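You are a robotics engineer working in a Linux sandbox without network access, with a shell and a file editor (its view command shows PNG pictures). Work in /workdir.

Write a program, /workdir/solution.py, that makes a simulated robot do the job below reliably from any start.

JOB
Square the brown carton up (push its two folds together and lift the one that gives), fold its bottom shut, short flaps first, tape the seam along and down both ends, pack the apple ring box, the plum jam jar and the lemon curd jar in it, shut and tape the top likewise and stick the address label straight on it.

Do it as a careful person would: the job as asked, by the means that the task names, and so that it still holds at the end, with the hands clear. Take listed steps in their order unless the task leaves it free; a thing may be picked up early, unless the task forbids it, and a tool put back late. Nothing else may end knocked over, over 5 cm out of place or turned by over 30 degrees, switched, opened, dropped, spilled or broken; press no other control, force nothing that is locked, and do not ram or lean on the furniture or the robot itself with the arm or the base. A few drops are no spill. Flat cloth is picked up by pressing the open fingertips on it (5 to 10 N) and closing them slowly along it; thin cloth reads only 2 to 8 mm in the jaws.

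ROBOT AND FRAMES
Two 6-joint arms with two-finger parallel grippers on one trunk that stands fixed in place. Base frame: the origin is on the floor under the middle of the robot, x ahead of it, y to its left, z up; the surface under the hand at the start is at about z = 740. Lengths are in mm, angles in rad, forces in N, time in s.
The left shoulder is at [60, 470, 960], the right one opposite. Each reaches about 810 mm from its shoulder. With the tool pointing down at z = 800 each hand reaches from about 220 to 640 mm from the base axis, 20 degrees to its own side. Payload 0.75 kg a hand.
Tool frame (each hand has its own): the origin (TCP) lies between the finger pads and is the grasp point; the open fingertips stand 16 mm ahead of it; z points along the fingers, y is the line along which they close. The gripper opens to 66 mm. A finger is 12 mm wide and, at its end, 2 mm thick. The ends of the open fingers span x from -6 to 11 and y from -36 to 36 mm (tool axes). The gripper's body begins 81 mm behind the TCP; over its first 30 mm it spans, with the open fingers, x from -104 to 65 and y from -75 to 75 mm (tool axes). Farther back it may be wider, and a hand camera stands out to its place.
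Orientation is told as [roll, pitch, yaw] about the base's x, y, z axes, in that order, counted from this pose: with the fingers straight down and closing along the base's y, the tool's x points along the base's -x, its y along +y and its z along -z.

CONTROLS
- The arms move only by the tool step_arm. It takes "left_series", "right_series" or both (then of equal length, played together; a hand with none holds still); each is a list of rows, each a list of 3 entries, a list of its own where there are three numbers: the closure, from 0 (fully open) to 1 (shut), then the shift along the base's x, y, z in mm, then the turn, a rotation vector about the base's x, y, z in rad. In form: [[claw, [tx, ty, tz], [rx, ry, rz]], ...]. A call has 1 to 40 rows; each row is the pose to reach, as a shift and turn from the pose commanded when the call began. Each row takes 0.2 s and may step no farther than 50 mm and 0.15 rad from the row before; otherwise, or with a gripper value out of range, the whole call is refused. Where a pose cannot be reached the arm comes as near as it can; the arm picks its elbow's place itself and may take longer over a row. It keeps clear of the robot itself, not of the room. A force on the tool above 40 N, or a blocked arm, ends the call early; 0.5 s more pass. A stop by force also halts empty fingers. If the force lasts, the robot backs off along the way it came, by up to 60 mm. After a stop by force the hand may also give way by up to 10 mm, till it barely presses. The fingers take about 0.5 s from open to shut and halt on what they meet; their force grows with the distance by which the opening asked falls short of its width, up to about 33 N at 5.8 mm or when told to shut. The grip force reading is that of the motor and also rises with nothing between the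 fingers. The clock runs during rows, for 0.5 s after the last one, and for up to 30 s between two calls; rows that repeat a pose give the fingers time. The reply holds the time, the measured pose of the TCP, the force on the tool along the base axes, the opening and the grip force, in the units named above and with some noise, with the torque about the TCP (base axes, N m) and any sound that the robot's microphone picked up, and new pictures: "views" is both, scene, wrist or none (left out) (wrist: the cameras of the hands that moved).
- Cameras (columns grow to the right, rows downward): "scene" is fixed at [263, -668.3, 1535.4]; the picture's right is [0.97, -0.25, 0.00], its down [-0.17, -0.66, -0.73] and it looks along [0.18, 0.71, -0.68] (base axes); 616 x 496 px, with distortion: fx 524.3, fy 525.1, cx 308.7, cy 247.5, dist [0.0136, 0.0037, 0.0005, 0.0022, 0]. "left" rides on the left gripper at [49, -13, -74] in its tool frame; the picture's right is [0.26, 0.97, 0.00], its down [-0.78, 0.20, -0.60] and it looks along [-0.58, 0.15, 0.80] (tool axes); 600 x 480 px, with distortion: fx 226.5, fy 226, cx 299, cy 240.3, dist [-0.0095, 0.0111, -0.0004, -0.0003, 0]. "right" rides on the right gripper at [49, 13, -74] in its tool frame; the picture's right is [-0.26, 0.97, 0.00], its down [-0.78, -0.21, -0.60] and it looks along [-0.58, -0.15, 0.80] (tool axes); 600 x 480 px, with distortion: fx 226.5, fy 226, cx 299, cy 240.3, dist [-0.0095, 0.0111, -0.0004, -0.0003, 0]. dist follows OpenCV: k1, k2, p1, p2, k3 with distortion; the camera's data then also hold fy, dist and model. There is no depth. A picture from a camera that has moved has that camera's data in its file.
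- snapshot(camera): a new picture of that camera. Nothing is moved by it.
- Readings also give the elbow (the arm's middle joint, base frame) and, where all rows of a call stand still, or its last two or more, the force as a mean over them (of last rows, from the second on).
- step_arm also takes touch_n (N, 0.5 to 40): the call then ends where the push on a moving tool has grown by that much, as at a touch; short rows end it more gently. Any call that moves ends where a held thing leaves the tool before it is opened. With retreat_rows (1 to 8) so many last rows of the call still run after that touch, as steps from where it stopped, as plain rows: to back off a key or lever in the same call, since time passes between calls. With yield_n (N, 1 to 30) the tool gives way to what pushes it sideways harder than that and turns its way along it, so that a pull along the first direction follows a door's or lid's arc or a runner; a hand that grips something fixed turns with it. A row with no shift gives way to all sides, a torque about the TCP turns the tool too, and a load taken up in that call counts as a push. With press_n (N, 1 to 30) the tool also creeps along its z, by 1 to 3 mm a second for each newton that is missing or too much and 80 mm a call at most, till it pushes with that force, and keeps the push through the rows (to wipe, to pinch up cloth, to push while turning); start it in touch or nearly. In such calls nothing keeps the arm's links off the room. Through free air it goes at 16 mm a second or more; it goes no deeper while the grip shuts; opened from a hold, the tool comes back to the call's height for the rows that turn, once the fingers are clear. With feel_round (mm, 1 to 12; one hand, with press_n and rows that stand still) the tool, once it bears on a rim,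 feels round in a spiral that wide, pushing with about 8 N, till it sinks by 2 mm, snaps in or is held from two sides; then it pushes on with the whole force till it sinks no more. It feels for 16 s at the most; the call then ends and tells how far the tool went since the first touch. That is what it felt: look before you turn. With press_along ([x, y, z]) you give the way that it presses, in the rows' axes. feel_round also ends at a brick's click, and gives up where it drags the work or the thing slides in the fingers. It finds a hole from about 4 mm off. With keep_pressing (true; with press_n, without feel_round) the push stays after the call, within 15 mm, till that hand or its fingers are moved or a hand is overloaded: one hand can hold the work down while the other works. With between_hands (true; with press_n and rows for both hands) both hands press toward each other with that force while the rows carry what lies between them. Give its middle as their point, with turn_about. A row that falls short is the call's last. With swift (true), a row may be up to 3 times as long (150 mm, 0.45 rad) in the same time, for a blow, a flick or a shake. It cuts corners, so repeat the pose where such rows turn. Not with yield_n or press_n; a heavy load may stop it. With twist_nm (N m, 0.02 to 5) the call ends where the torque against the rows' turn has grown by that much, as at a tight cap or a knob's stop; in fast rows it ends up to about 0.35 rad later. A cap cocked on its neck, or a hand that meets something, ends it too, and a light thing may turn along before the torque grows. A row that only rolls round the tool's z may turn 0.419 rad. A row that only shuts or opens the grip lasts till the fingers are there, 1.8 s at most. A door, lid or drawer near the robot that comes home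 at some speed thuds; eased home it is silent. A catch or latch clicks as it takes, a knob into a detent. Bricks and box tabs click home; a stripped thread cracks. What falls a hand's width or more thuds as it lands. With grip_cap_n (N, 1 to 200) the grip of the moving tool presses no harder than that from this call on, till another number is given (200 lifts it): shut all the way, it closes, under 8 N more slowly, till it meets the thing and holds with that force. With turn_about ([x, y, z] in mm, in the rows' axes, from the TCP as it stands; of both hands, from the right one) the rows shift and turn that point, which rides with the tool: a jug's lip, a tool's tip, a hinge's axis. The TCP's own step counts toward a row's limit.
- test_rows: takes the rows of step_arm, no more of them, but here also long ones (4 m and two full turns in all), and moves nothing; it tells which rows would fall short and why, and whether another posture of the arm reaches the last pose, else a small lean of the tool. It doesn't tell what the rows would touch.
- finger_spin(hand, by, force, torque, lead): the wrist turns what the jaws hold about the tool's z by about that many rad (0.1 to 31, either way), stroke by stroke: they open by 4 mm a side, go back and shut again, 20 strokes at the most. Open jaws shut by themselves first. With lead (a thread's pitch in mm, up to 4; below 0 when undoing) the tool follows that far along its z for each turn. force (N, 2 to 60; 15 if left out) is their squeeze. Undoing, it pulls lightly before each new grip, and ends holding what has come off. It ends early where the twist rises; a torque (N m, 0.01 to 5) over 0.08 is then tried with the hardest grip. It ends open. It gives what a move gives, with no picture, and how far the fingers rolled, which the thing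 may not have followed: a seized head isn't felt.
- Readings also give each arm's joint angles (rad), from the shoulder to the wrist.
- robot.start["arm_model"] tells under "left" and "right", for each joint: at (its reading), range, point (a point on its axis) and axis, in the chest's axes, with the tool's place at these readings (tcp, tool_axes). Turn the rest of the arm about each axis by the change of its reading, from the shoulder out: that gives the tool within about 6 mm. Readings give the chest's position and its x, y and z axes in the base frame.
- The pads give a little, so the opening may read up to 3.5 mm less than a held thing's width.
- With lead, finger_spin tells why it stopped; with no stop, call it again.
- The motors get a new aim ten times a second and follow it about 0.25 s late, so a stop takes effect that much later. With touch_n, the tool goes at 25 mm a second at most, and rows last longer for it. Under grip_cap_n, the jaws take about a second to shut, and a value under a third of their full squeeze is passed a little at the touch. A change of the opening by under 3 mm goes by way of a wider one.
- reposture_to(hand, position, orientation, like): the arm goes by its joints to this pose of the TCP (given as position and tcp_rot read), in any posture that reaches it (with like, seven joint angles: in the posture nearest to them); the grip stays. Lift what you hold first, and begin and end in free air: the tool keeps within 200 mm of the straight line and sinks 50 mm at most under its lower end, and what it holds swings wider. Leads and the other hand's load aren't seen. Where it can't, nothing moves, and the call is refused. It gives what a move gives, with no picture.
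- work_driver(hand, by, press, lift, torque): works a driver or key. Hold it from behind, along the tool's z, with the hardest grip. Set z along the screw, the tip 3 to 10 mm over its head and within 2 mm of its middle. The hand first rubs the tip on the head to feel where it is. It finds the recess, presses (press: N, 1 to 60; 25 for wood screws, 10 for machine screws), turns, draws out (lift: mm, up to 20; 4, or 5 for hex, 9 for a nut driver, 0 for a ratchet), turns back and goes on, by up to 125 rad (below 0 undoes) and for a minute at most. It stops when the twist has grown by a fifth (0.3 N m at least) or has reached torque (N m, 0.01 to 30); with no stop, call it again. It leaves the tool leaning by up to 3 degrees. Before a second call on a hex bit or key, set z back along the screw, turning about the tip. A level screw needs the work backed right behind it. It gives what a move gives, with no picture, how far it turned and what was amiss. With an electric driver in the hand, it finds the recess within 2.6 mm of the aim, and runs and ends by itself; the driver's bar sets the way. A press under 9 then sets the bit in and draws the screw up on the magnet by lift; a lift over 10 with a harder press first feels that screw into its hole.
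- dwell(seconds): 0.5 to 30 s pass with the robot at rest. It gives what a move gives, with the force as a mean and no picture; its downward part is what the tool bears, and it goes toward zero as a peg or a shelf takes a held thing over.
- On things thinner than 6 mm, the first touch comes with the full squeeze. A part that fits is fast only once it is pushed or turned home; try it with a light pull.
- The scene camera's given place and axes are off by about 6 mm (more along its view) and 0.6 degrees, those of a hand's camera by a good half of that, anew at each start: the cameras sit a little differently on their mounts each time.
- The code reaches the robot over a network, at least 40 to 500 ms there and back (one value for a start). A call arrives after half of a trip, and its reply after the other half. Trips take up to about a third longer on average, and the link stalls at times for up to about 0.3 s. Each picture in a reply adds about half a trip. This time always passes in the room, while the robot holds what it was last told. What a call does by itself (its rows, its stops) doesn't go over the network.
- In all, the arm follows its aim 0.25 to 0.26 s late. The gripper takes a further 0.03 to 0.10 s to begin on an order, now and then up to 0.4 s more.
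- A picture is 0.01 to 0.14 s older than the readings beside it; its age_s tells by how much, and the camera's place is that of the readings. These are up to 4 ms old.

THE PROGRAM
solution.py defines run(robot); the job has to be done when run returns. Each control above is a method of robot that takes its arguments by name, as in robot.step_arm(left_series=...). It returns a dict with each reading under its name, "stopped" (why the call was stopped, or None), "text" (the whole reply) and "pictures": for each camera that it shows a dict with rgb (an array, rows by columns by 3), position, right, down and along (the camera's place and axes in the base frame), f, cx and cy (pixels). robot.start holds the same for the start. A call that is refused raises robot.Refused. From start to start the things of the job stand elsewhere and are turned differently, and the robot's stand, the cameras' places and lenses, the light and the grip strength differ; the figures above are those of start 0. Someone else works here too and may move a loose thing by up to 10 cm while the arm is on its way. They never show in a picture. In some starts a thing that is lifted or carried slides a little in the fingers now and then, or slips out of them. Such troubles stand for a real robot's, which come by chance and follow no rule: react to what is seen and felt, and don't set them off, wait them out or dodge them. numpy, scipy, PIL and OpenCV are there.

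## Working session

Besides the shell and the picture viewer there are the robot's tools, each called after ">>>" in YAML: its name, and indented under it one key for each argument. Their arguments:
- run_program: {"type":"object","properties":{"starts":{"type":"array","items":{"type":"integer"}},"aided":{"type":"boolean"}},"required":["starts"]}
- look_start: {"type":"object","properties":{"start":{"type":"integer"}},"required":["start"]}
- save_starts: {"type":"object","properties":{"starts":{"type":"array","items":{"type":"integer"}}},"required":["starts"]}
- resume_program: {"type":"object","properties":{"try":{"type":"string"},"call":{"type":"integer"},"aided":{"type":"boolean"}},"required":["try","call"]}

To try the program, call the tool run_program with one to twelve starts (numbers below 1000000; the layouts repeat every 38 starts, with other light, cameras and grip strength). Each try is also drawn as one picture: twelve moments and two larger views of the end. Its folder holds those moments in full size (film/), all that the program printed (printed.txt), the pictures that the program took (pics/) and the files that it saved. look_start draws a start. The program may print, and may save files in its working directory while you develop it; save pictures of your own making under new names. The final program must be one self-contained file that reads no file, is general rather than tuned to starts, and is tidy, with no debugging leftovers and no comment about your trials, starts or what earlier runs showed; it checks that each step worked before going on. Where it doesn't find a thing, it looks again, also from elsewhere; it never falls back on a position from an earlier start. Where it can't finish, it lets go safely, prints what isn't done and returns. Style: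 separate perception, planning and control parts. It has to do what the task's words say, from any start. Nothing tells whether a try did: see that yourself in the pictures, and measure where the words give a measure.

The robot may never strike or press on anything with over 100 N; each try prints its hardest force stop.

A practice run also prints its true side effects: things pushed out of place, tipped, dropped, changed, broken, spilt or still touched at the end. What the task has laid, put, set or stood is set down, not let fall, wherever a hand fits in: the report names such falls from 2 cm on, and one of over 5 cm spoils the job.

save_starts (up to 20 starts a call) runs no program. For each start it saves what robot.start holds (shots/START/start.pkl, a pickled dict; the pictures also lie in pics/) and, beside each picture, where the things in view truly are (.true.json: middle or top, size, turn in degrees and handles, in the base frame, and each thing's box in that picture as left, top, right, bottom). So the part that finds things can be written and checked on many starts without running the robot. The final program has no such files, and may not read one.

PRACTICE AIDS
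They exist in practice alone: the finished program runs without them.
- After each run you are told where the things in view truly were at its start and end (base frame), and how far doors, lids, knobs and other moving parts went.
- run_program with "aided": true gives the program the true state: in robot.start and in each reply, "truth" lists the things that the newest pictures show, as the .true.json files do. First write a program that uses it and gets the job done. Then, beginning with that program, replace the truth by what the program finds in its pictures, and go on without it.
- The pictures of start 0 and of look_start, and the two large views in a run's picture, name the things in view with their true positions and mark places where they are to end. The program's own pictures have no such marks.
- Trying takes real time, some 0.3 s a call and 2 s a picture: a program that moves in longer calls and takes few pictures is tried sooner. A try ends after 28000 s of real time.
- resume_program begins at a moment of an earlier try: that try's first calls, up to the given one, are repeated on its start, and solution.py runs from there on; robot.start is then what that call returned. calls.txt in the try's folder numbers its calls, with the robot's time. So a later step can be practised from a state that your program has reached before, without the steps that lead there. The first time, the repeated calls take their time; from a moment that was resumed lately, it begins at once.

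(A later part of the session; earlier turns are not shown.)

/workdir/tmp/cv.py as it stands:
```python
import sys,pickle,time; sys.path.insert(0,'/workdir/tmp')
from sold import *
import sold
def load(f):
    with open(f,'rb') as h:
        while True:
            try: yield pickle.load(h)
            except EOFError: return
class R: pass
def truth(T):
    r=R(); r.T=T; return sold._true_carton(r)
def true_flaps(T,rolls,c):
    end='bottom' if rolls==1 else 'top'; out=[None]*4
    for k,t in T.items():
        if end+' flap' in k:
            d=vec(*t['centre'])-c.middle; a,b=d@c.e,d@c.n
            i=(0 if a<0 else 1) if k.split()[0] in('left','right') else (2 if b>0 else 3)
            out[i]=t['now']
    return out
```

```bash
cd /workdir; cat src/4_plan.py; sed -n 318,341p src/6_job.py
```

```text
# =============================================================================
# Planning: poses
# =============================================================================

EYE = vec(49, 0, -74)    # a hand's camera, tool frame


def viewpoint(eye, target, roll):
    """Pose that shows the target in the half of the picture that the fingers leave free."""
    z = unit(target - eye)
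    y = unit(np.cross(heading(roll), z))
    R = np.column_stack([np.cross(y, z), y, z]) @ turn(Y, 10)
    return Pose(eye - R @ EYE, R)


def viewpoints(space, target, distance, tilts, sides=range(0, 360, 30), flipped=False):
    """Reachable, free postures that look at a target from several sides: (posture, pose)."""
    found = []
    for tilt, side, roll in itertools.product(tilts, sides, range(0, 360, 30)):
        eye = target + distance * (heading(side) * sin(tilt) + Z * cos(tilt))
        pose = viewpoint(eye, target, roll)
        q = space.chain.solve(pose, flipped)
        if space.chain.room(q) > 0.12 and abs(q[4]) > 0.4:
            found.append((q, pose))
    clear = space.clearance(np.array([q for q, _ in found])) if found else []
    return [option for option, c in zip(found, clear) if c > 35]


def varied(options, start, count):
    """Some of the options (posture, pose) that differ the most, in a short order."""
    chosen = [min(options, key=lambda o: length([o[0], start]))]
    while len(chosen) < count:
        chosen.append(max(options, key=lambda o: min(norm((o[0] - c[0]) * (3, 3, 3, 1.2, 1.5, 0.7))
                                                     for c in chosen)))
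    return min(itertools.permutations(chosen), key=lambda way: length([start] + [q for q, _ in way]))


class Scene:
    """What is known of the table: the mat, the loose things' places (x, y, yaw) and the carton."""

    def __init__(self, mat):
        self.mat, self.places, self.carton = mat, {}, None

    @property
    def edge(self):
        """The table's near edge."""
        return self.mat[0] - 202

    def region(self, name):
        """The middle and the half width of the part of the table where a thing belongs."""
        side = {FLAT_CARTON: 0, GUN: -1}.get(name, 1)
        return self.mat + Y * 330 * side, 230 if side > 0 else 160

    def spot(self, rolls):
        """Place (x, y, yaw) where the hands can work on the carton, clear of the goods on the table.

        For taping it is turned, which keeps the right wrist from coming straight.
        """
        if not any(name in self.places for name in GOODS):
            return vec(430, -55, -30)
        return vec(max(392, self.edge + 72), *((-120, 0), (-125, -18), (-120, 0), (-145, 0))[rolls])

    @property
    def furniture(self):
        x, y, _ = self.mat
        leaflet = turn(Y, 36)
        return [slab(self.edge, 1000, -1200, y + 495, MAT), slab(self.edge, 1000, -1200, y - 430, 830),
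                Box(vec(x + 205, y, TABLE) + leaflet @ vec(60, 0, 165), vec(60, 300, 165), leaflet)]

    def solids(self, *without):
        """Boxes round everything but the named things."""
        things = [part for name, place in self.places.items() if name not in without
                  for part in (gun_parts(place) if name == GUN else [solid(name, place)])]
        return self.furniture + things + ([self.carton.solid] if self.carton and "carton" not in without else [])


def gone(name, before, after):
    """How far a thing has gone from one place to another; a degree counts as a millimetre."""
    turned = wrapped(after[2] - before[2], 180) if len(KINDS[name].yaws) > 1 else 0
    return norm(np.r_[after[:2] - before[:2], turned])


def solid(name, place):
    length, width, height = KINDS[name].size
    if name == LABEL:
        return box(level(place, 777.5) + heading(place[2]) * 14, (142, 120, 75), place[2])
    return box(level(place, TABLE + height / 2), (length, width, height), place[2])


def gun_parts(place):
    gun = lying_gun(place)
    return [box(gun.p + gun.R @ middle, size, place[2]) for middle, size in
            ((vec(34, 10, -2), (100, 100, 54)), (vec(110, -32, -2), (84, 62, 54)), (vec(-88, -16, -7), (136, 24, 42)))]


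def footprint(thing):
    """Points round and in the base of an upright box."""
    grid = [np.linspace(-half, half, 2 + int(half / 10)) for half in thing.half[:2]]
    return level(thing.centre, MAT + 5) + np.array(list(itertools.product(*grid, [0]))) @ thing.R.T


def apart(thing, others):
    return min((distances(footprint(thing), other).min() for other in others), default=999)


def left_at_fold(p, u, tilt):
    """Pose of the left hand behind its fold, with the lower of its cameras over the carton."""
    R = lean(u, tilt) @ turn(Z, 180)
    return tip(p - R[:, 0] * 2 * FINGERTIP[0], R)


def at_folds(place, back, height):
    """Poses of the left and right hands behind the flat carton's folds."""
    middle, u = level(place, MAT + height), heading(place[2])
    return (left_at_fold(middle - u * (185 + back), u, 14), tip(middle + u * (185 + back), lean(-u, 40)))


def on_flat_carton(place, height, toward):
    """Poses of the fingertips on the flat carton; to turn it, the left hand helps, leaning toward a heading."""
    middle, u = level(place, 754 + height), heading(place[2])
    if toward is None:
        return {RIGHT: tip(middle, lean(-u, 12))}
    return {LEFT: tip(middle - u * 140, lean(heading(toward), 42)), RIGHT: tip(middle + u * 110, lean(-u, 12))}


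def swept(space, poses):
    """Balls (x, y, z, radius) that an arm fills along poses, or None if it is not free to go there."""
    postures = trace(space.chain, poses, False)
    if postures is None or space.clearance(postures).min() < 4:
        return None
    middles, radii = space.chain.balls(postures, space.hand_balls)
    return np.column_stack([np.vstack(middles), np.tile(radii, len(postures))])


def squaring_room(scene, spaces, place, reach):
    """Balls that the flat carton there and the hands at its folds fill, or None if it is no place for that."""
    flat, points = solid(FLAT_CARTON, place), footprint(solid(FLAT_CARTON, place))
    if (points[:, 0].min() < 205 or place[0] < scene.edge + 80 or apart(flat, spaces[LEFT].boxes) < 12
            or norm(FLAT * (at_folds(place, 0, 0)[0].p - spaces[LEFT].chain.shoulder)) > reach):
        return None
    room = [np.column_stack([points, np.full(len(points), 10)])]
    for hand, high, low in zip(HANDS, at_folds(place, 16, 40), at_folds(place, 6, -3)):
        room.append(swept(spaces[hand], [high, low]))
        if room[-1] is None:
            return None
    return np.vstack(room)


def hinders(name, place, room, margin):
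    return (distances(room[:, :3], solid(name, place)) - room[:, 3]).min() < margin


Squaring = namedtuple("Squaring", "place toward room hindering")


def squarings(scene, spaces, place, reach):
    """The ways to get the flat carton to a place and square it there."""
    now = scene.places[FLAT_CARTON]
    rooms = []
    for spare in [ZERO] if place is now else [vec(8, -8, 0), vec(-8, 8, 0)]:
        rooms.append(squaring_room(scene, spaces, place + spare, reach))
        if rooms[-1] is None:
            return
    for toward in [None] if place[2] == now[2] else (-60, -45, -75, -30, -90):
        way = [on_flat_carton(at, height, toward) for at, height in ((now, 40), (now, 0), (place, 0))]
        hands = [] if toward is None else [swept(spaces[hand], [step[hand] for step in way]) for hand in HANDS]
        if all(balls is not None for balls in hands):
            room = np.vstack(rooms + hands)
            yield Squaring(place, toward, room, [name for name in GOODS if hinders(name, scene.places[name], room, 3)
                                                 or in_the_way(scene, name, scene.places[name])])


def plan_squaring(scene, spaces, reach):
    """The way to square the carton within a reach of the left arm that takes the least moving, or None."""
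    def effort(place):
        return 0 if place is now else 50 + 0.25 * norm((place - now) * (1, 1, 3)) + 40 * (place[2] != now[2])

    now, best, least = scene.places[FLAT_CARTON], None, np.inf
    spaces = {hand: space.among(scene.solids(FLAT_CARTON, *GOODS)[1:]) for hand, space in spaces.items()}
    yaws = [now[2]] + [yaw for yaw in (-82, -90, -98) if abs(yaw - now[2]) > 5]
    options = [vec(*place) for place in itertools.product(range(340, 500, 20), range(-310, 30, 12), yaws)]
    for place in [now] + sorted(options, key=effort):
        if effort(place) >= least:
            break
        for plan in squarings(scene, spaces, place, reach):
            if effort(place) + 110 * len(plan.hindering) < least:
                best, least = plan, effort(place) + 110 * len(plan.hindering)
    return best


def squeezing(crease, u, opened, rocked, tilts):
    """Poses at the folds, and the line between them, for a carton that rocks on a crease."""
    left = crease + 210 * (-u * cos(rocked) + Z * sin(rocked))
    right = crease + 160 * (u * cos(opened - rocked) + Z * sin(opened - rocked))
    line = unit(right - left)
    return left_at_fold(left - line * 5, u, tilts[0]), tip(right + line * 4 + Z, lean(-u, tilts[1])), line


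def clamping(middle, yaw, roll, half_gap, tilt):
    """Poses of both hands at the long walls; at a roll of 0 the fingertips are side by side."""
    R = turn(Z, yaw) @ turn(Y, roll)
    return {hand: tip(middle + R[:, 1] * half_gap * side, R @ lean(-Y * side, tilt))
            for hand, side in zip(HANDS, (1, -1))}


def steeper_between(a, b):
    """A pose half way, steep enough for the wrist to stay bent."""
    p, R = between(a, b, 0.5)
    return Pose(p, turn(unit(np.cross(Z, R[:, 2])), 18) @ R)


def behind_flap(crease, inward, radius, angle):
    """Point just outside a flap that is folded inward by an angle."""
    return crease + radius * (Z * cos(angle) + inward * sin(angle)) - 4 * (inward * cos(angle) - Z * sin(angle))


def at_near_flap(carton, angle):
    """Pose of the shut left hand behind the near short flap."""
    crease = carton.rim - carton.e * carton.LONG - carton.n * 20 - Z * 4
    return tip(behind_flap(crease, carton.e, 55, angle), lean(heading(carton.yaw - 15), 56) @ turn(Z, -30))


def at_far_flap(carton, angle, radius=71):
    """Pose of the open right hand with its farther finger behind the far short flap."""
    R = turn(carton.e, np.interp(angle, (20, 60), (20, 10))) @ lean(-carton.n, 0)
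    point = behind_flap(carton.rim + carton.e * carton.LONG - carton.n * 20 - Z * 4, -carton.e, radius, angle)
    return tip(point - carton.e * 33 - R[:, 0] * FINGERTIP[0], R)


def at_left_flap(carton, angle, radius):
    """Pose of the open left hand with its upper finger behind the left long flap."""
    R = lean(heading(carton.yaw - 72), 48) @ turn(Z, -90)
    point = behind_flap(carton.rim + carton.n * 82 - carton.e * 16, -carton.n, radius, angle)
    return tip(point - R[:, 1] * np.sign(R[2, 1]) * 34 - R[:, 0] * FINGERTIP[0], R)


Hold = namedtuple("Hold", "tilt along cant")    # the hand's lean, its place along the box, its lean sideways
PACKING_HOLD = Hold(24, 22, 0)
HOLDS = [Hold(tilt, along, cant) for cant in (0, 12, -12, 22, -22)
         for tilt, along in ((24, 0), (24, -34), (34, -34), (44, -34))]


def grasp(name, place, toward, hold):
    """Pose that grips one of the goods by its top, leaning toward a heading."""
    R = turn(heading(toward), hold.cant) @ lean(heading(toward), hold.tilt)
    top = level(place, KINDS[name].top) + heading(toward) * hold.along * (name == APPLES)
    return Pose(top - Z * 8 - R[:, 0] * FINGERTIP[0], R)


def grasp_headings(scene, space, name, place, hold, margin=3):
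    """Headings with which a hand can take a thing up or set it down, the most reachable first."""
    def crowding(toward):
        postures = trace(space.chain, [moved(grasp(name, place, toward, hold), Z * z) for z in (0, 70)], False)
        if postures is None:
            return None
        clear = space.clearance(postures).min()
        spare = min(space.chain.room(q) for q in postures)
        return None if clear < margin else -min(clear, 25) - 100 * min(spare, 0.3) + 5 * abs(postures[0, 5])

    space = space.among(scene.solids(name))
    headings = place[2] + vec(0, 180) if name == APPLES else range(-180, 180, 20)
    scores = {toward: crowding(toward) for toward in headings}
    return sorted((toward for toward in scores if scores[toward] is not None), key=scores.get)


def in_the_way(scene, name, place):
    """Whether a thing there would hinder the work on the carton."""
    x, y, _ = scene.spot(0)
    return apart(solid(name, place), [slab(x - 150, x + 215, -900, y + 122, 900)]) < 0


def free_places(scene, name, margin):
    """Places on the table for one of the goods, out of the way and with room round them for the fingers."""
    others = scene.solids(name)[2:]
    xs, ys = np.arange(max(scene.edge + 45, 270), 640, 20), np.arange(30, scene.mat[1] + 456, 12)
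    for place in itertools.product(xs, ys, range(-90, 90, 30) if name == APPLES else [0]):
        thing = solid(name, place)
        corners = footprint(thing)
        if (corners[:, 0].min() > scene.edge + 12 and corners[:, 1].max() < scene.mat[1] + 483
                and not in_the_way(scene, name, place) and apart(thing, others) > 15 + margin):
            yield vec(*place)


Move = namedtuple("Move", "name hand hold start_heading place end_heading")


def plan_move(scene, spaces, name, places, margin):
    """How one hand can take one of the goods to the first of some places that allows it, or None."""
    ways = [(hand, hold, grasp_headings(scene, spaces[hand], name, scene.places[name], hold, margin))
            for hold in HOLDS if name == APPLES or not hold.cant for hand in HANDS]
    ways = [way for way in ways if way[2]][:6]
    for place in places if ways else ():
        for hand, hold, starts in ways:
            ends = grasp_headings(scene, spaces[hand], name, place, hold._replace(cant=0), max(margin, -3))
            if ends:
                return Move(name, hand, hold, starts[0], place, ends[0])
    return None


def plan_parking(scene, spaces, name, margin, room=None):
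    """A move that takes one of the goods out of the carton's way and of a room, toward the robot."""
    def cost(place):
        return (0.3 * norm((place - scene.places[name])[:2]) + 0.3 * place[0]
                + abs(footprint(solid(name, place))[:, 1].min() - 90))

    return plan_move(scene, spaces, name, (place for place in sorted(free_places(scene, name, margin), key=cost)
                                           if room is None or not hinders(name, place, room, 8)), margin)


def plan_shunting(scene, spaces, name, margin, room=None):
    """A move that takes one of the goods farther from where the right hand can park another."""
    def away(place):
        return place[1] + 0.5 * abs(place[0] - scene.edge - 70)

    places = sorted(free_places(scene, name, margin), key=away, reverse=True)
    return plan_move(scene, spaces, name, (
        place for place in places if away(place) > away(scene.places[name]) + 30
        and (room is None or not hinders(name, place, room, 8))), margin)


def first_move(scene, spaces, choices, *more):
    """The first move that one of some (planner, name) finds; if none does, the fingers may pass closer by."""
    plans = (planner(scene, spaces, name, margin, *more) for margin in (3, -4, -11) for planner, name in choices)
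    return next((plan for plan in plans if plan), None)


def plan_room(scene, half_shut, opened):
    """A way to square the carton and the move that must come first, if any, given the hands' spaces."""
    for reach in 618, 640:    # the farther out, the less strength the left arm has to lift its fold
        plan = plan_squaring(scene, half_shut, reach)
        if plan and not plan.hindering:
            return plan, None
        move = plan and first_move(scene, opened, [(plan_parking, name) for name in plan.hindering] + [
            (plan_shunting, name) for name in GOODS if name not in plan.hindering], plan.room)
        if move:
            return plan, move
    raise Trouble("no room can be made to square the carton")


def plan_relay(scene, spaces, name, margin):
    """A move that brings one of the goods to where the right hand, with some to spare, can take it."""
    places = sorted(free_places(scene, name, margin), key=lambda place: norm(place[:2] - (310, 60)))
    return plan_move(scene, spaces, name, (
        place for place in places if place[0] < 480 and place[1] < 170
        and all(grasp_headings(scene, spaces[RIGHT], name, place + d, PACKING_HOLD)
                for d in (ZERO, vec(5, 5, 5), vec(0, -5, -5)))), margin)


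def in_carton(carton, name, end, side, inward, height):
    """Pose over a thing's place in the carton, tilted so that the hand passes the flaps."""
    tilt = turn(carton.n, -11 * end)
    R = tilt @ lean(carton.n * side, 24)
    resting = 749 + (KINDS[name].size[2] - 8) * cos(11) + 26 * sin(11)
    return Pose(level(carton.middle, resting + height) + carton.e * (34 - inward) * end + carton.n * 35 * side
                - R[:, 0] * FINGERTIP[0], R)


GUN_GRIP = Pose(vec(-41, -16, -6), lean(X, 45) @ turn(Z, 180))    # the tool in the gun's frame


def compose(a, b):
    return Pose(a.p + a.R @ b.p, a.R @ b.R)


def inverse(a):
    return Pose(-a.p @ a.R, a.R.T)


def lying_gun(place):
    return Pose(level(place, GUN_HEIGHT), turn(Z, place[2]))


def at_gun(chain, place, in_hand, near=None):
    """Pose that holds the lying gun, turned a little to keep off the joints' limits and near a posture."""
    def room(pose):
        postures = [chain.solve(moved(pose, Z * z), False) for z in (0, 60)]
        least = min(0.1, *map(chain.room, postures))
        return -1 if least > 0 and near is not None and np.abs(postures[1] - near).max() > 1 else least

    p, R = compose(lying_gun(place), inverse(in_hand))
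    return max((Pose(p, turn(Z, turned) @ R) for turned in (0, 3, -3, 6, -6, 9, -9)), key=room)


def gun_axes(carton, slant):
    """The gun's axes for taping toward the robot, with the handle slanted from the upright."""
    along = turn(carton.n, slant) @ -Z
    return np.column_stack([along, np.cross(-carton.n, along), -carton.n])


def label_grip(free_end, u, pitch, aside):
    """Pose that pinches the free end of a label that points along u; the hand comes from aside."""
    flat = turn(Z, aside) @ lean(u, 90) @ turn(Z, -90)
    return tip(free_end, turn(np.cross(Z, u), pitch) @ flat)


def label_way(place, pitch, aside):
    """Poses that take the label off its feeder: two on the way there, the pinch, and the pull."""
    u = heading(place[2])
    grip = label_grip(level(place, 815) - u * 40, u, pitch, aside)
    return [moved(grip, -u * back + Z * up) for back, up in
            ((45, 20), (28, 0), (0, 0), (15, 3), (40, 12), (62, 36), (85, 80))]


def plan_label(space, place):
    """The pitch and the side from which the left hand can take the label, or None."""
    ways = itertools.product((8, 0), (-20, -30, -10, -40, 0, -50, 15, -60), (12, 17, 22, 28))
    return next(((pitch, aside) for margin, aside, pitch in ways
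                 if space.allows(label_way(place, pitch, aside), margin, True)), None)
        for arm in arms:
            self.travel(arm, *on_top(start, 60)[arm.hand], flipped=False, closure=len(arms) - 1, margin=15)
        if self.look_again(FLAT_CARTON, self.left, self.right) > 12:
            return
        start = self.scene.places[FLAT_CARTON]
        body.go(on_top(start, 8), step=15)
        body.go(on_top(start, 0), {arm.hand: -Z * 7 for arm in arms}, least=4)
        pushes = {arm.hand: unit_rows(on_top(goal, 0)[arm.hand][0].p - arm.aim.p) * 2.5 - Z * 7 for arm in arms}
        for share in (0.3, 0.6, 0.85, 1):
            body.go(on_top(start + (goal - start) * share, 0), pushes, step=6, least=3, learn=FLAT)
        body.go({arm.hand: [Pose(arm.pose.p - arm.trim, arm.aim.R)] for arm in arms},
                {arm.hand: ZERO for arm in arms}, least=3)
        body.go({arm.hand: [moved(arm.aim, Z * 60)] for arm in arms})
        self.scene.places[FLAT_CARTON] = goal
        for arm in arms:
            self.rest(arm)
        self.look_again(FLAT_CARTON, self.left, self.right)

    def reach_for_folds(self):
        for attempt in range(5):
            self.make_room()
            for arm, pose in zip((self.left, self.right), at_folds(self.scene.places[FLAT_CARTON], 16, 70)):
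                self.travel(arm, pose, flipped=False, closure=0.4, margin=15)
            if self.look_again(FLAT_CARTON, self.left, self.right) < 8:
```

```bash
cd /workdir; cat tmp/ed.py; cat tmp/fv.py; cat dev/hook.py; cat dev/x3.py; cat tmp/L; ls data/077 runs | head -60
```

```text
def sub(path,*pairs):
    s=open(path).read()
    for a,b in pairs:
        assert s.count(a)==1,(s.count(a),a)
        s=s.replace(a,b)
    open(path,'w').write(s)
def cut(path,start,end,new):
    s=open(path).read(); a=s.index(start); b=s.index(end,a); open(path,'w').write(s[:a]+new+s[b:])
G,V,T,R,P,C,J=['/workdir/src/'+n+'.py' for n in('0_geometry','1_view','2_things','3_route','4_plan','5_control','6_job')]
from cv import *
def show(views,name,x,t=None,half=110,sc=2):
    out=[]
    for v in views:
        im=v.rgb[...,::-1].copy(); c=v.project(level(x,KINDS[name].top)[None])[0]
        k=np.eye(2,3)*sc; k[:,2]=half*sc-c*sc; im=cv2.warpAffine(im,k,(2*half*sc,2*half*sc),flags=cv2.INTER_CUBIC)
        L=placed(KINDS[name].lines,level(x,0),turn(Z,x[2]))[::2,:3]; seen=v.sees(L)
        for u,s in zip(v.project(L),seen):
            p=u*sc+k[:,2]
            if np.abs(p).max()<9999: cv2.circle(im,(int(p[0]),int(p[1])),1,(0,0,255) if s else (255,255,0),-1)
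        out.append(im)
    while len(out)<3: out.append(out[0]*0)
    return np.hstack(out[:3])
def rec(run,n,call,name):
    for r in load(f'/workdir/data/{run}/{n}/views.pkl'):
        if r[0]=='find' and r[1]==call and r[4]==name: return [unpack(v) for v in r[2]],r
def tp(r,name):
    o=R(); o.T=r[3]; return sold._true_place(o,name)[:3]


# ---------------------------------------------------------------- dev harness
import pickle,time,os,glob,copyreg
np.set_printoptions(precision=1,suppress=True,linewidth=200)
_LOG=[None]
def log(*a):
    if _LOG[0] is None: _LOG[0]=open('log.txt','w')
    print(*a,file=_LOG[0],flush=True)
class Spy:
    def __init__(s,r):
        s.rips=0; s.r=r; s.start=r.start; s.Refused=r.Refused; s.n=0; s.T={}; s.seen=set(); s.o=r.start; s.see(r.start)
    def see(s,o):
        if o.get('truth'): s.seen=set()
        for t in o.get('truth') or []: k=t['name'].replace('brown carton ',''); s.T[k]=t; s.seen.add(k)
        x=[l for l in o.get('text','').split('\n') if l and not l.startswith(('left_','right_','left joints','right joints','time','chest','pictures','truth','taken','stopped: None'))]
        if x==['heard: rip']: s.rips=getattr(s,'rips',0)+1; x=[]
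        if x and s.n: log('   txt #%d'%s.n,' | '.join(x)[:200])
        s.o={**s.o,**o}
    def __getattr__(s,k):
        if k.startswith('__'): raise AttributeError(k)
        f=getattr(s.r,k)
        def call(**a):
            try: o=f(**a)
            except s.Refused as e: log('   REFUSED',k,str(e)[:100]); raise
            s.n+=1; s.see(o); return o
        return call
def _pack(v):
    d=dict(v.__dict__); d['rgb']=cv2.imencode('.jpg',v.rgb[...,::-1],[1,98,cv2.IMWRITE_JPEG_SAMPLING_FACTOR,cv2.IMWRITE_JPEG_SAMPLING_FACTOR_444])[1]
    return {k:(tuple(x) if isinstance(x,Pose) else x) for k,x in d.items() if k!='cache'}
def unpack(d):
    v=View.__new__(View); v.__dict__.update(d); v.rgb=cv2.imdecode(d['rgb'],1)[...,::-1].copy(); v.given=Pose(*d['given']); v.cache={}
    if 'tool' in d: v.tool=Pose(*d['tool'])
    return v
import io,traceback,sys
SPIED=['seam_is_taped']; TRACE=(); STOP=99; SKIP=(); VERBOSE=True; PATCH=[]
class _P(pickle.Pickler):
    def persistent_id(s,o):
        if isinstance(o,Spy): return 'robot'
        if isinstance(o,type) and globals().get(o.__name__) is o: return 'c'+o.__name__
def _dumps(o): f=io.BytesIO(); _P(f).dump(o); return f.getvalue()
def _loads(b,r):
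    class U(pickle.Unpickler):
        def persistent_load(s,k): return r if k=='robot' else globals()[k[1:]]
    return U(io.BytesIO(b)).load()
def _i(v): return '['+' '.join('%.0f'%x for x in v)+']'
def _flaps(T): return ' '.join('%s=%.0f'%(k[0]+k.split()[1][0],t['now']) for k,t in sorted(T.items(),key=lambda kt:kt[0].split()[::-1]) if 'now' in t and (abs(t['now'])>1.5 and 'flap' in k or k=='left wall'))
def _true_carton(r):
    T=r.T
    if 'brown carton' not in T or 'back wall' not in T: return None
    a,b=vec(*T['brown carton']['centre']),vec(*T['back wall']['centre']); m=(a+b)/2
    ax=vec(*T.get('front top flap',T['back wall'])['axis']); ax=ax if abs(ax[2])<.7 else vec(*T['left wall']['axis'])
    return vec(*m,wrapped(azimuth(ax),180),T['brown carton']['tilt'])
def _true_place(r,name):
    T=r.T
    if name==FLAT_CARTON:
        c=T.get('brown carton'); return c and vec(*(vec(*c['centre'])+heading(c['yaw'])*80)[:2],c['yaw'],c['centre'][2],c['tilt'])
    name=LABEL if name==STUCK_LABEL else name; t=T.get('blue tape gun' if name==GUN else name); return t and vec(*t['centre'][:2],t['yaw']+90*(name==LABEL),t['centre'][2],t['tilt'])
def _gun_err(v,ih,T):
    t=T.get('blue tape gun'); g=compose(v.tool,ih)
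    if not t: return ''
    c=(vec(*t['centre'])-g.p)@g.R; h=(vec(*t['handles'][0])-g.p)@g.R
    return 'centre %s roller w %.1f'%(_i(c),c[2]+(c[2]-h[2])*139/94)
def _conv(c): return Carton(*c[:5],*[{'open':OPEN,'shut':SHUT,None:(None,None,None,None)}.get(x,x) for x in c[5:]])
def _old(job):
    job.body.__dict__.setdefault('sounds',[]); job.__dict__.setdefault('taken',None); job.__dict__.setdefault('gun_home',None)
    if job.scene and job.scene.carton: job.scene.carton=_conv(job.scene.carton)
def run(robot):
    r=Spy(robot); job=Job(r); first=0; states={}; kept=[]; t0=time.time()
    def key(o): return (o['time'],*o['left_position'],*o['right_position'])
    if robot.start['time']>0:
        best=(25,)
        for f in sorted(glob.glob('/workdir/runs/*/state.pkl'))[::-1][:60]:
            for k,x in pickle.load(open(f,'rb')).items():
                e=np.abs(vec(*k[1:])-key(robot.start)[1:]).max()+abs(k[0]-robot.start['time'])/(1+.01*k[0])
                if e<best[0]: best=(e,f,x)
        first,r.n,T,job=_loads(best[2],r); r.T={**T,**r.T}; job.body.take(robot.start); _old(job); log('restored',best[:2],first)
    depth=[0]
    def hands(): return ' '.join('%s%s m%s F%s g%.0f'%(a.hand[0],_i(a.tip),_i(a.miss()),_i(a.force),a.gap) for a in job.body.arms.values())
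    def wrap(name):
        f=getattr(Job,name)
        def g(s,*a,**k):
            log('%s> %s #%d t=%.0f'%(' '*depth[0],name,r.n,r.o['time']),*[x if isinstance(x,(str,int,float)) else x.hand if isinstance(x,Arm) else _i(x) if isinstance(x,np.ndarray) else '' for x in a]); depth[0]+=1
            try: out=f(s,*a,**k)
            finally: depth[0]-=1
            tc=_true_carton(r); log('%s< %s'%(' '*depth[0],name),out if out is not None else '',tc is not None and _i(tc),_flaps(r.T)); return out
        setattr(Job,name,g)
    for n,f in list(vars(Job).items()):
        if callable(f) and n not in('__init__','steps','travel','space','spaces','pictures','rest','tour','clamp','trim_together','set_flaps','hold_gun','label_way','look_again','look_at_carton','look_at_gun','search','carry','leave_walls','reach_for_walls','roller_at','roll_to','find_near','find_anywhere','shows_elsewhere','reach_for','reach_for_gun','gun_is_seated','set_down') and not n.startswith('_'): wrap(n)
    def keep(tag,views,*more):
        kept.append((tag,r.n,[_pack(v) for v in views],{k:dict(t,seen=k in r.seen) for k,t in r.T.items()},*more))
        with open('views.pkl','ab') as f: pickle.dump(kept.pop(),f)
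    G=globals(); _find,_fc,_fh,_go,_cal=find,find_carton,find_gun_in_hand,Body.go,calibrate
    def find_(views,name,*a,**k):
        x=_find(views,name,*a,**k); t=_true_place(r,name)
        log('     find #%d'%r.n,name,x is not None and _i(x),'err',x is not None and t is not None and np.r_[x[:2]-t[:2],wrapped(x[2]-t[2],180)*(len(KINDS[name].yaws)>1)],'true',t is not None and _i(t))
        if len(views)<5 or name==GUN: keep('find',views,name,a,k)
        return x
    def fc(views,c,span):
        x,f=_fc(views,c,span); t=_true_carton(r)
        log('     carton #%d'%r.n,span,_i(x[:4]),'moved',_i(np.subtract(x[:3],c[:3])),'err',t is not None and np.subtract(x[:3],t[[0,1,3]]),'share %.2f n %d'%f[1:],c[4:],_flaps(r.T))
        keep('carton',views,tuple(c),span); return x,f
    def fh(view,exp):
        x=_fh(view,exp); log('     in hand #%d'%r.n,x and (x.p-exp.p,np.degrees(spin_of(x.R@exp.R.T))),x and _gun_err(view,x,r.T)); keep('hand',[view],tuple(exp)); return x
    def go(s,poses,*a,**k):
        try: _go(s,poses,*a,**k)
        finally:
            fr=[f for f in traceback.extract_stack()[:-1] if f.name not in('go','shift','grip','g','clamp')][-1]
            if VERBOSE and 'roll_along' not in [f.name for f in traceback.extract_stack()]: log('       #%d %s:%d'%(r.n,fr.name[:10],fr.lineno),hands())
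            elif VERBOSE:
                c=job.scene.carton; g=compose(job.right.pose,job.in_hand); p=g.p+g.R@ROLLER-c.rim; F=job.right.force
                log('       ~%d'%r.n,_i([p@c.e,p@c.n,p[2]-2]),'F',_i([F@c.e,F@c.n,F[2]]),'ax %.0f %.0f'%(np.degrees(g.R[:,2]@c.e),np.degrees(g.R[2,2])),'rips',r.rips)
            if any(t in f.name for t in TRACE for f in traceback.extract_stack()):
                r.snapshot(camera='scene'); x=''
                if job.in_hand is not None:
                    v=s.snapshot(RIGHT); ih=_fh(v,job.in_hand); c=job.scene.carton; T=r.T['blue tape gun']; rel=lambda p:_i([(p-c.rim)@c.e,(p-c.rim)@c.n,p[2]-c.rim[2]-2])
                    s_=turn(c.n,11.2)@unit(vec(*T['centre'])-T['handles'][0]); tr=vec(*T['centre'])+139*s_-50.5*np.cross(-c.n,s_)
                    g=ih and compose(job.right.pose,ih); x='roller true %s seen %s slant %.0f/%.0f'%(rel(tr),g and rel(g.p+g.R@ROLLER),-np.degrees(np.arcsin(s_@c.e)),-np.degrees(np.arcsin(g.R[:,0]@c.e)) if g else 99)
                tc=_true_carton(r); log('            T',tc is not None and _i(tc),_flaps(r.T),x)
    def cal(views,m):
        o=_cal(views,m); log('     cal',o[1],o[2]); return o
    def spy(name):
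        f=G[name]
        def g(views,*a):
            x=f(views,*a); log('     %s #%d'%(name,r.n),x); keep(name,views,*[tuple(v) if isinstance(v,tuple) else v for v in a]); return x
        G[name]=g
    for name in SPIED: spy(name)
    G.update(find=find_,find_carton=fc,find_gun_in_hand=fh,calibrate=cal); Body.go=go
    for p in PATCH: p(job,r)
    steps=job.steps()
    for i,(what,step) in list(enumerate(steps))[first:]:
        reply=job.body.reply; job.body.reply=None; states[key(r.o)]=_dumps((i,r.n,r.T,job)); job.body.reply=reply; pickle.dump(states,open('state.pkl','wb'))
        if i>STOP: return print('stop at',i,'#%d'%r.n)
        log('== %d %s #%d t=%.0f real=%.0f'%(i,what,r.n,r.o['time'],time.time()-t0))
        if i in SKIP: continue
        try: step()
        except (Trouble,robot.Refused) as e:
            w='/'.join('%s:%d'%(f.name,f.lineno) for f in traceback.extract_tb(e.__traceback__) if f.name not in('g','run'))
            log('FAIL',e,w); print('FAIL',i,'#%d'%r.n,str(e)[:100],w); job.pictures(job.left,job.right); return
        except Exception: log(traceback.format_exc()); print(traceback.format_exc()[-600:]); return
    log('== done #%d t=%.0f real=%.0f'%(r.n,r.o['time'],time.time()-t0)); print('done')
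STOP=99
#!/bin/bash
# L run from-pattern : compact log
f=$(ls -d /workdir/runs/$1*/log.txt | head -1)
awk -v p="$2" 'p==""||$0~p{on=1} on' $f | sed -e ':a;N;$!ba;s/\n  *T / T/g' | sed -e 's/^  */ /; s/(np.float64([0-9.]*)//; s/(0, 0, 0, 0)/O/g; s/(90, 90, 90, 90)/S/g; s/ lw=\(8[7-9]\|9[0-3]\)\b//' | cut -c1-${W:-220}
data/077:
102
104
109
111
76
80
82
91
92
93
94
96

runs:
004_start0
005_start0
006_start0
007_start0
008_start0
009_start0
010_start0
010_start1
011_start0
011_start1
012_start0
013_start0
014_start0
015_start0
016_start0
017_start0
018_start0
019_start0
020_start0
021_start0
022_start0
023_start0
024_start0
025_start0
026_start0
027_start0
028_start0
029_start0
030_start0
031_start0
032_start0
033_start0
034_start0
035_start0
036_start0
037_start0
038_start0
039_start0
040_start0
041_start0
042_start0
043_start0
044_start0
045_start0
046_start0
```

```bash
cd /workdir; grep -n "txt\|FAIL\|== " data/077/104/log.txt | tail -12 | cut -c1-220; L=$(grep -n "txt" data/077/104/log.txt | grep -i "left the\|slip\|lost\|stopped" | head -1 | cut -d: -f1); echo $L; sed -n "$((L-4)),$((L+30))p" data/077/104/log.txt | sed -e 's/^  */ /' | cut -c1-200
```

```text
1:== 0 find the things #0 t=0 real=0
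11:== 1 make room for the carton #41 t=105 real=321
94:== 2 square the carton up #117 t=314 real=742
134:== 3 stand the carton bottom up #149 t=404 real=861
152:== 4 fold the bottom shut #174 t=458 real=935
218:== 5 tape the bottom #245 t=584 real=1146
231:   txt #257 stopped in row 8 (right hand): the held thing left the tool; the commanded pose is now the measured one
328:   txt #357 heard: snap
382:   txt #409 heard: snap
435:   txt #461 heard: snap
487:   txt #512 heard: snap
500:FAIL the tape does not run unbroken from end to end tape:2262/require:1639
231
 in hand #255 (array([-3.9, -0.9,  3.7]), array([ 0.3, -6.9, -0.3])) centre [-6 0 1] roller w 1.5
 #256 take_gun:2294 l[351 -127 928] m[1 2 -5] F[1 -0 24] g66 r[468 -572 818] m[2 -0 5] F[3 -1 -9] g22
 < take_gun True [378 -135 871 -19 90] bb=90 fb=90 lb=90 rb=90 bt=2 ft=3 lw=88
 > run_tape #256 t=610
 txt #257 stopped in row 8 (right hand): the held thing left the tool; the commanded pose is now the measured one
 #259 tape:2259 l[352 -128 931] m[-0 4 -9] F[1 -2 4] g66 r[537 -536 877] m[1 1 1] F[1 -0 1] g46
 #260 tape:2260 l[352 -128 932] m[-0 4 -9] F[0 -1 4] g66 r[534 -535 918] m[4 0 9] F[1 1 -3] g46
 find #262 tape gun [482 -524 -37] err [ -5.2  42.6 -72.2] true [487 -567 35 769 0]
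 > take_gun #262 t=617
 find #267 tape gun [493 -565 35] err [5.6 2.5 0.2] true [487 -567 35 769 0]
 find #271 tape gun [493 -566 36] err [6.2 0.7 0.8] true [487 -567 35 769 0]
 #272 reach_for_:2276 l[352 -129 937] m[-0 5 -15] F[-0 -1 4] g66 r[481 -597 788] m[-2 0 -1] F[-2 1 2] g46
 find #274 tape gun [493 -566 36] err [6.1 0.7 1. ] true [487 -567 35 769 0]
 #275 take_gun:2286 l[352 -129 937] m[-0 5 -15] F[0 0 4] g66 r[478 -596 753] m[1 -1 -1] F[-4 2 3] g46
 #276 take_gun:2288 l[352 -129 937] m[-0 5 -15] F[0 -0 5] g66 r[479 -596 753] m[-0 -0 -1] F[-3 4 4] g22
 #277 take_gun:2290 l[352 -129 938] m[-0 5 -15] F[-0 -0 4] g66 r[476 -595 775] m[3 -3 2] F[5 -2 -7] g22
 in hand #278 (array([-4.1, -1.2,  4.8]), array([ 0.3, -7.1, -0.3])) centre [-5 2 1] roller w 0.4
 #279 take_gun:2294 l[352 -129 938] m[-0 5 -15] F[-1 -0 3] g66 r[476 -594 819] m[3 -4 3] F[4 -2 -8] g22
 < take_gun True [378 -135 871 -19 90] bb=80 fb=82 lb=90 rb=90 bt=2 ft=3 lw=88
 > run_tape #279 t=669
 in hand #281 (array([ 1. ,  0.3, -1. ]), array([-0.4, -0.1, -0.2])) centre [-1 -4 2] roller w 2.1
 carton #284 24 [381 -133 -19 -2] moved [-1 -0 0] err [3.5 1.5 0.3] share 0.71 n 152 (1, (90, 90, 90, 90), (0, 0, 0, 0)) bb=80 fb=82 lb=90 rb=90 bt=2 ft=3 lw=88
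 #285 run_tape:2375 l[352 -129 938] m[-0 5 -15] F[0 -0 4] g66 r[549 -172 1031] m[-1 -0 7] F[10 4 -3] g22
 #286 roll_to:2345 l[352 -129 938] m[-0 5 -15] F[-0 0 4] g66 r[541 -169 1037] m[-1 -1 0] F[10 4 -2] g22
 #287 roll_to:2345 l[352 -129 938] m[-0 5 -15] F[0 -1 5] g66 r[502 -148 1039] m[16 -13 1] F[10 4 -2] g22
 > roll_along #287 t=687   90 6
 ~288 [78 2 -33] F [2 1 -7] ax 2 1 rips 0
 ~289 [78 -0 -26] F [4 2 -7] ax 2 0 rips 0
 ~290 [78 2 -17] F [-0 -1 -7] ax 1 0 rips 0
 ~291 [78 1 -8] F [0 -1 -7] ax 2 0 rips 0
 ~292 [76 1 2] F [-3 -3 -6] ax 1 0 rips 0
 < roll_along [] [339 -119 871 -16 90] bb=79 fb=82 lb=90 rb=90 bt=2 lw=88
 #293 roll_to:2345 l[352 -129 938] m[-0 5 -15] F[-0 -0 4] g66 r[522 -171 1102] m[9 2 -5] F[-8 -3 -8] g22
 #294 roll_to:2345 l[352 -129 938] m[-0 5 -15] F[0 -1 4] g66 r[523 -169 1107] m[4 4 6] F[1 0 -7] g22
 in hand #295 (array([ 0.1, -0.1,  0.3]), array([ 0.3, -0. , -0. ])) centre [-2 -3 1] roller w 0.0
```

```bash
cd /workdir; for f in data/0*/*/log.txt runs/06*/log.txt; do grep -n "txt.*stopped" $f | head -3 | while IFS=: read n rest; do echo "--- $f $rest" | sed 's/  */ /g' | cut -c1-170; awk -v n=$n 'NR<n && /^ *#[0-9]+ /{a=$0} NR>n && /^ *#[0-9]+ /{print a; print $0; exit}' $f | sed 's/^  */ /' | cut -c1-130; done; done 2>/dev/null | head -60
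```

```text
--- data/068/52/log.txt txt #348 stops so far: 1 | stopped in row 4 (right hand): the arm was blocked; the commanded pose is now the measured one
--- data/072/40/log.txt txt #179 stops so far: 1, the hardest at 40 N | stopped in row 5 (right hand): the force on the tool passed its limit at 40 N (the readings are fr
 #178 fold_right:2200 l[378 -68 884] m[-5 -13 14] F[-2 8 3] g65 r[343 -238 1004] m[-8 2 -19] F[-11 -13 20] g40
 #180 fold_right:2200 l[399 -54 882] m[-27 -27 15] F[-0 0 0] g66 r[350 -221 1003] m[0 0 0] F[-0 -1 2] g40
--- data/072/45/log.txt txt #110 stops so far: 1 | stopped in row 7 (left hand): the arm was blocked (hand on something outside); the commanded pose is now the measured o
 #109 squeeze:1959 l[380 -60 741] m[3 -5 35] F[16 -16 -9] g40 r[452 -395 847] m[4 -6 -0] F[5 -8 2] g40
 #111 squeeze:1959 l[378 -59 745] m[0 0 0] F[3 -2 -0] g39 r[452 -395 852] m[0 0 0] F[0 -2 1] g40
--- data/072/51/log.txt txt #313 stopped in row 17 (right hand): the held thing left the tool; the commanded pose is now the measured one
 #310 run_tape:2386 l[384 -14 989] m[0 -0 1] F[4 -4 0] g0 r[145 -39 1114] m[-1 -1 -1] F[0 2 -8] g23
 #315 tape:2239 l[383 -13 993] m[2 -1 -2] F[-1 2 -0] g0 r[447 -522 856] m[0 0 0] F[1 0 -2] g46
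--- data/072/55/log.txt txt #13 stops so far: 1, the hardest at 40 N | stopped in row 40 (left hand): the force on the tool passed its limit at 40 N (the readings are fro
--- data/072/55/log.txt txt #15 stops so far: 2, the hardest at 40 N | stopped in row 3 (left hand): the force on the tool passed its limit at 40 N (the readings are from
--- data/072/55/log.txt txt #17 stops so far: 3, the hardest at 40 N | stopped in row 3 (left hand): the force on the tool passed its limit at 40 N (the readings are from
--- data/072/61/log.txt txt #108 stops so far: 1 | stopped in row 6 (left hand): the arm was blocked (hand on something outside); the commanded pose is now the measured o
 #107 squeeze:1959 l[439 -20 743] m[9 -3 33] F[19 -12 -9] g40 r[442 -361 849] m[1 -5 -2] F[-1 -8 2] g40
 #109 squeeze:1959 l[438 -18 747] m[0 0 0] F[2 -1 -1] g40 r[444 -363 854] m[0 0 0] F[-2 -2 0] g40
--- data/072/70/log.txt txt #57 stopped in row 9 (left hand): the held thing left the tool; the commanded pose is now the measured one
 #56 transfer:1808 l[449 72 815] m[2 -1 3] F[0 -0 -6] g48 r[170 -222 1029] m[2 3 -2] F[0 0 -0] g66
 #58 carry:1836 l[419 116 894] m[0 0 0] F[-3 3 0] g0 r[170 -222 1029] m[2 3 -2] F[-0 1 1] g66
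--- data/072/70/log.txt txt #335 stops so far: 1, the hardest at 40 N | stopped in row 6 (right hand): the force on the tool passed its limit at 40 N (the readings are fr
 #332 reach_for_:2256 l[322 -124 927] m[2 3 -5] F[-1 -1 22] g66 r[445 -522 788] m[3 1 -1] F[-5 1 6] g46
 #336 take_gun:2266 l[323 -125 930] m[2 5 -7] F[0 -1 3] g66 r[472 -525 788] m[0 0 0] F[1 -0 2] g46
--- data/077/102/log.txt txt #168 stops so far: 1, the hardest at 40 N | stopped in row 5 (right hand): the force on the tool passed its limit at 40 N (the readings are f
 #167 settle:1448 l[423 -9 743] m[-4 0 -7] F[-7 12 8] g41 r[345 -393 749] m[-1 2 -1] F[-2 -8 15] g40
 #169 lift_fold:2019 l[422 -16 744] m[0 0 0] F[3 -3 1] g40 r[344 -390 750] m[0 0 0] F[-0 0 -0] g39
--- data/077/104/log.txt txt #257 stopped in row 8 (right hand): the held thing left the tool; the commanded pose is now the measured one
 #256 take_gun:2294 l[351 -127 928] m[1 2 -5] F[1 -0 24] g66 r[468 -572 818] m[2 -0 5] F[3 -1 -9] g22
 #259 tape:2259 l[352 -128 931] m[-0 4 -9] F[1 -2 4] g66 r[537 -536 877] m[1 1 1] F[1 -0 1] g46
--- data/077/109/log.txt txt #271 stopped in row 5 (right hand): the held thing left the tool; the commanded pose is now the measured one
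 #266 run_tape:2406 l[386 4 989] m[0 -1 1] F[4 -5 -0] g0 r[149 -17 1115] m[-0 -1 -1] F[0 1 -6] g23
 #272 put_gun_ba:2324 l[385 5 991] m[1 -2 -1] F[0 -0 0] g0 r[441 -623 774] m[0 0 0] F[-0 0 -0] g0
--- data/077/94/log.txt txt #609 stops so far: 1 | stopped in row 5 (right hand): the arm was blocked (hand on something outside); the commanded pose is now the measured 
 #608 fold_near_:2153 l[333 -45 891] m[20 13 -5] F[-18 18 13] g0 r[493 -131 886] m[-23 26 1] F[20 -4 -4] g66
 #610 fold_near_:2153 l[332 -52 886] m[0 0 0] F[-0 -1 -1] g0 r[497 -135 888] m[0 0 0] F[1 1 0] g66
--- data/077/96/log.txt txt #106 stops so far: 1, the hardest at 40 N | stopped in row 5 (right hand): the force on the tool passed its limit at 40 N (the readings are fr
 #105 settle:1448 l[430 31 740] m[-1 -1 -4] F[-6 8 7] g40 r[376 -358 750] m[-2 2 -1] F[-2 -10 18] g41
 #107 lift_fold:2019 l[428 26 741] m[0 0 0] F[-0 1 1] g40 r[377 -351 750] m[0 0 0] F[1 1 2] g40
--- runs/060_start10/log.txt txt #315 stops so far: 1, the hardest at 48 N | stopped in row 5 (right hand): the force on the tool passed its limit at 48 N (the readings a
 #314 put_gun_ba:2062 l[383 -22 991] m[1 1 -0] F[2 -2 -2] g0 r[429 -462 769] m[1 -2 2] F[-1 0 -1] g22
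 #315 put_gun_ba:2064 l[382 -22 991] m[1 1 -1] F[-1 1 1] g0 r[428 -462 755] m[0 0 0] F[1 2 4] g22
--- runs/068_start52/log.txt txt #348 stops so far: 1 | stopped in row 4 (right hand): the arm was blocked; the commanded pose is now the measured one
```

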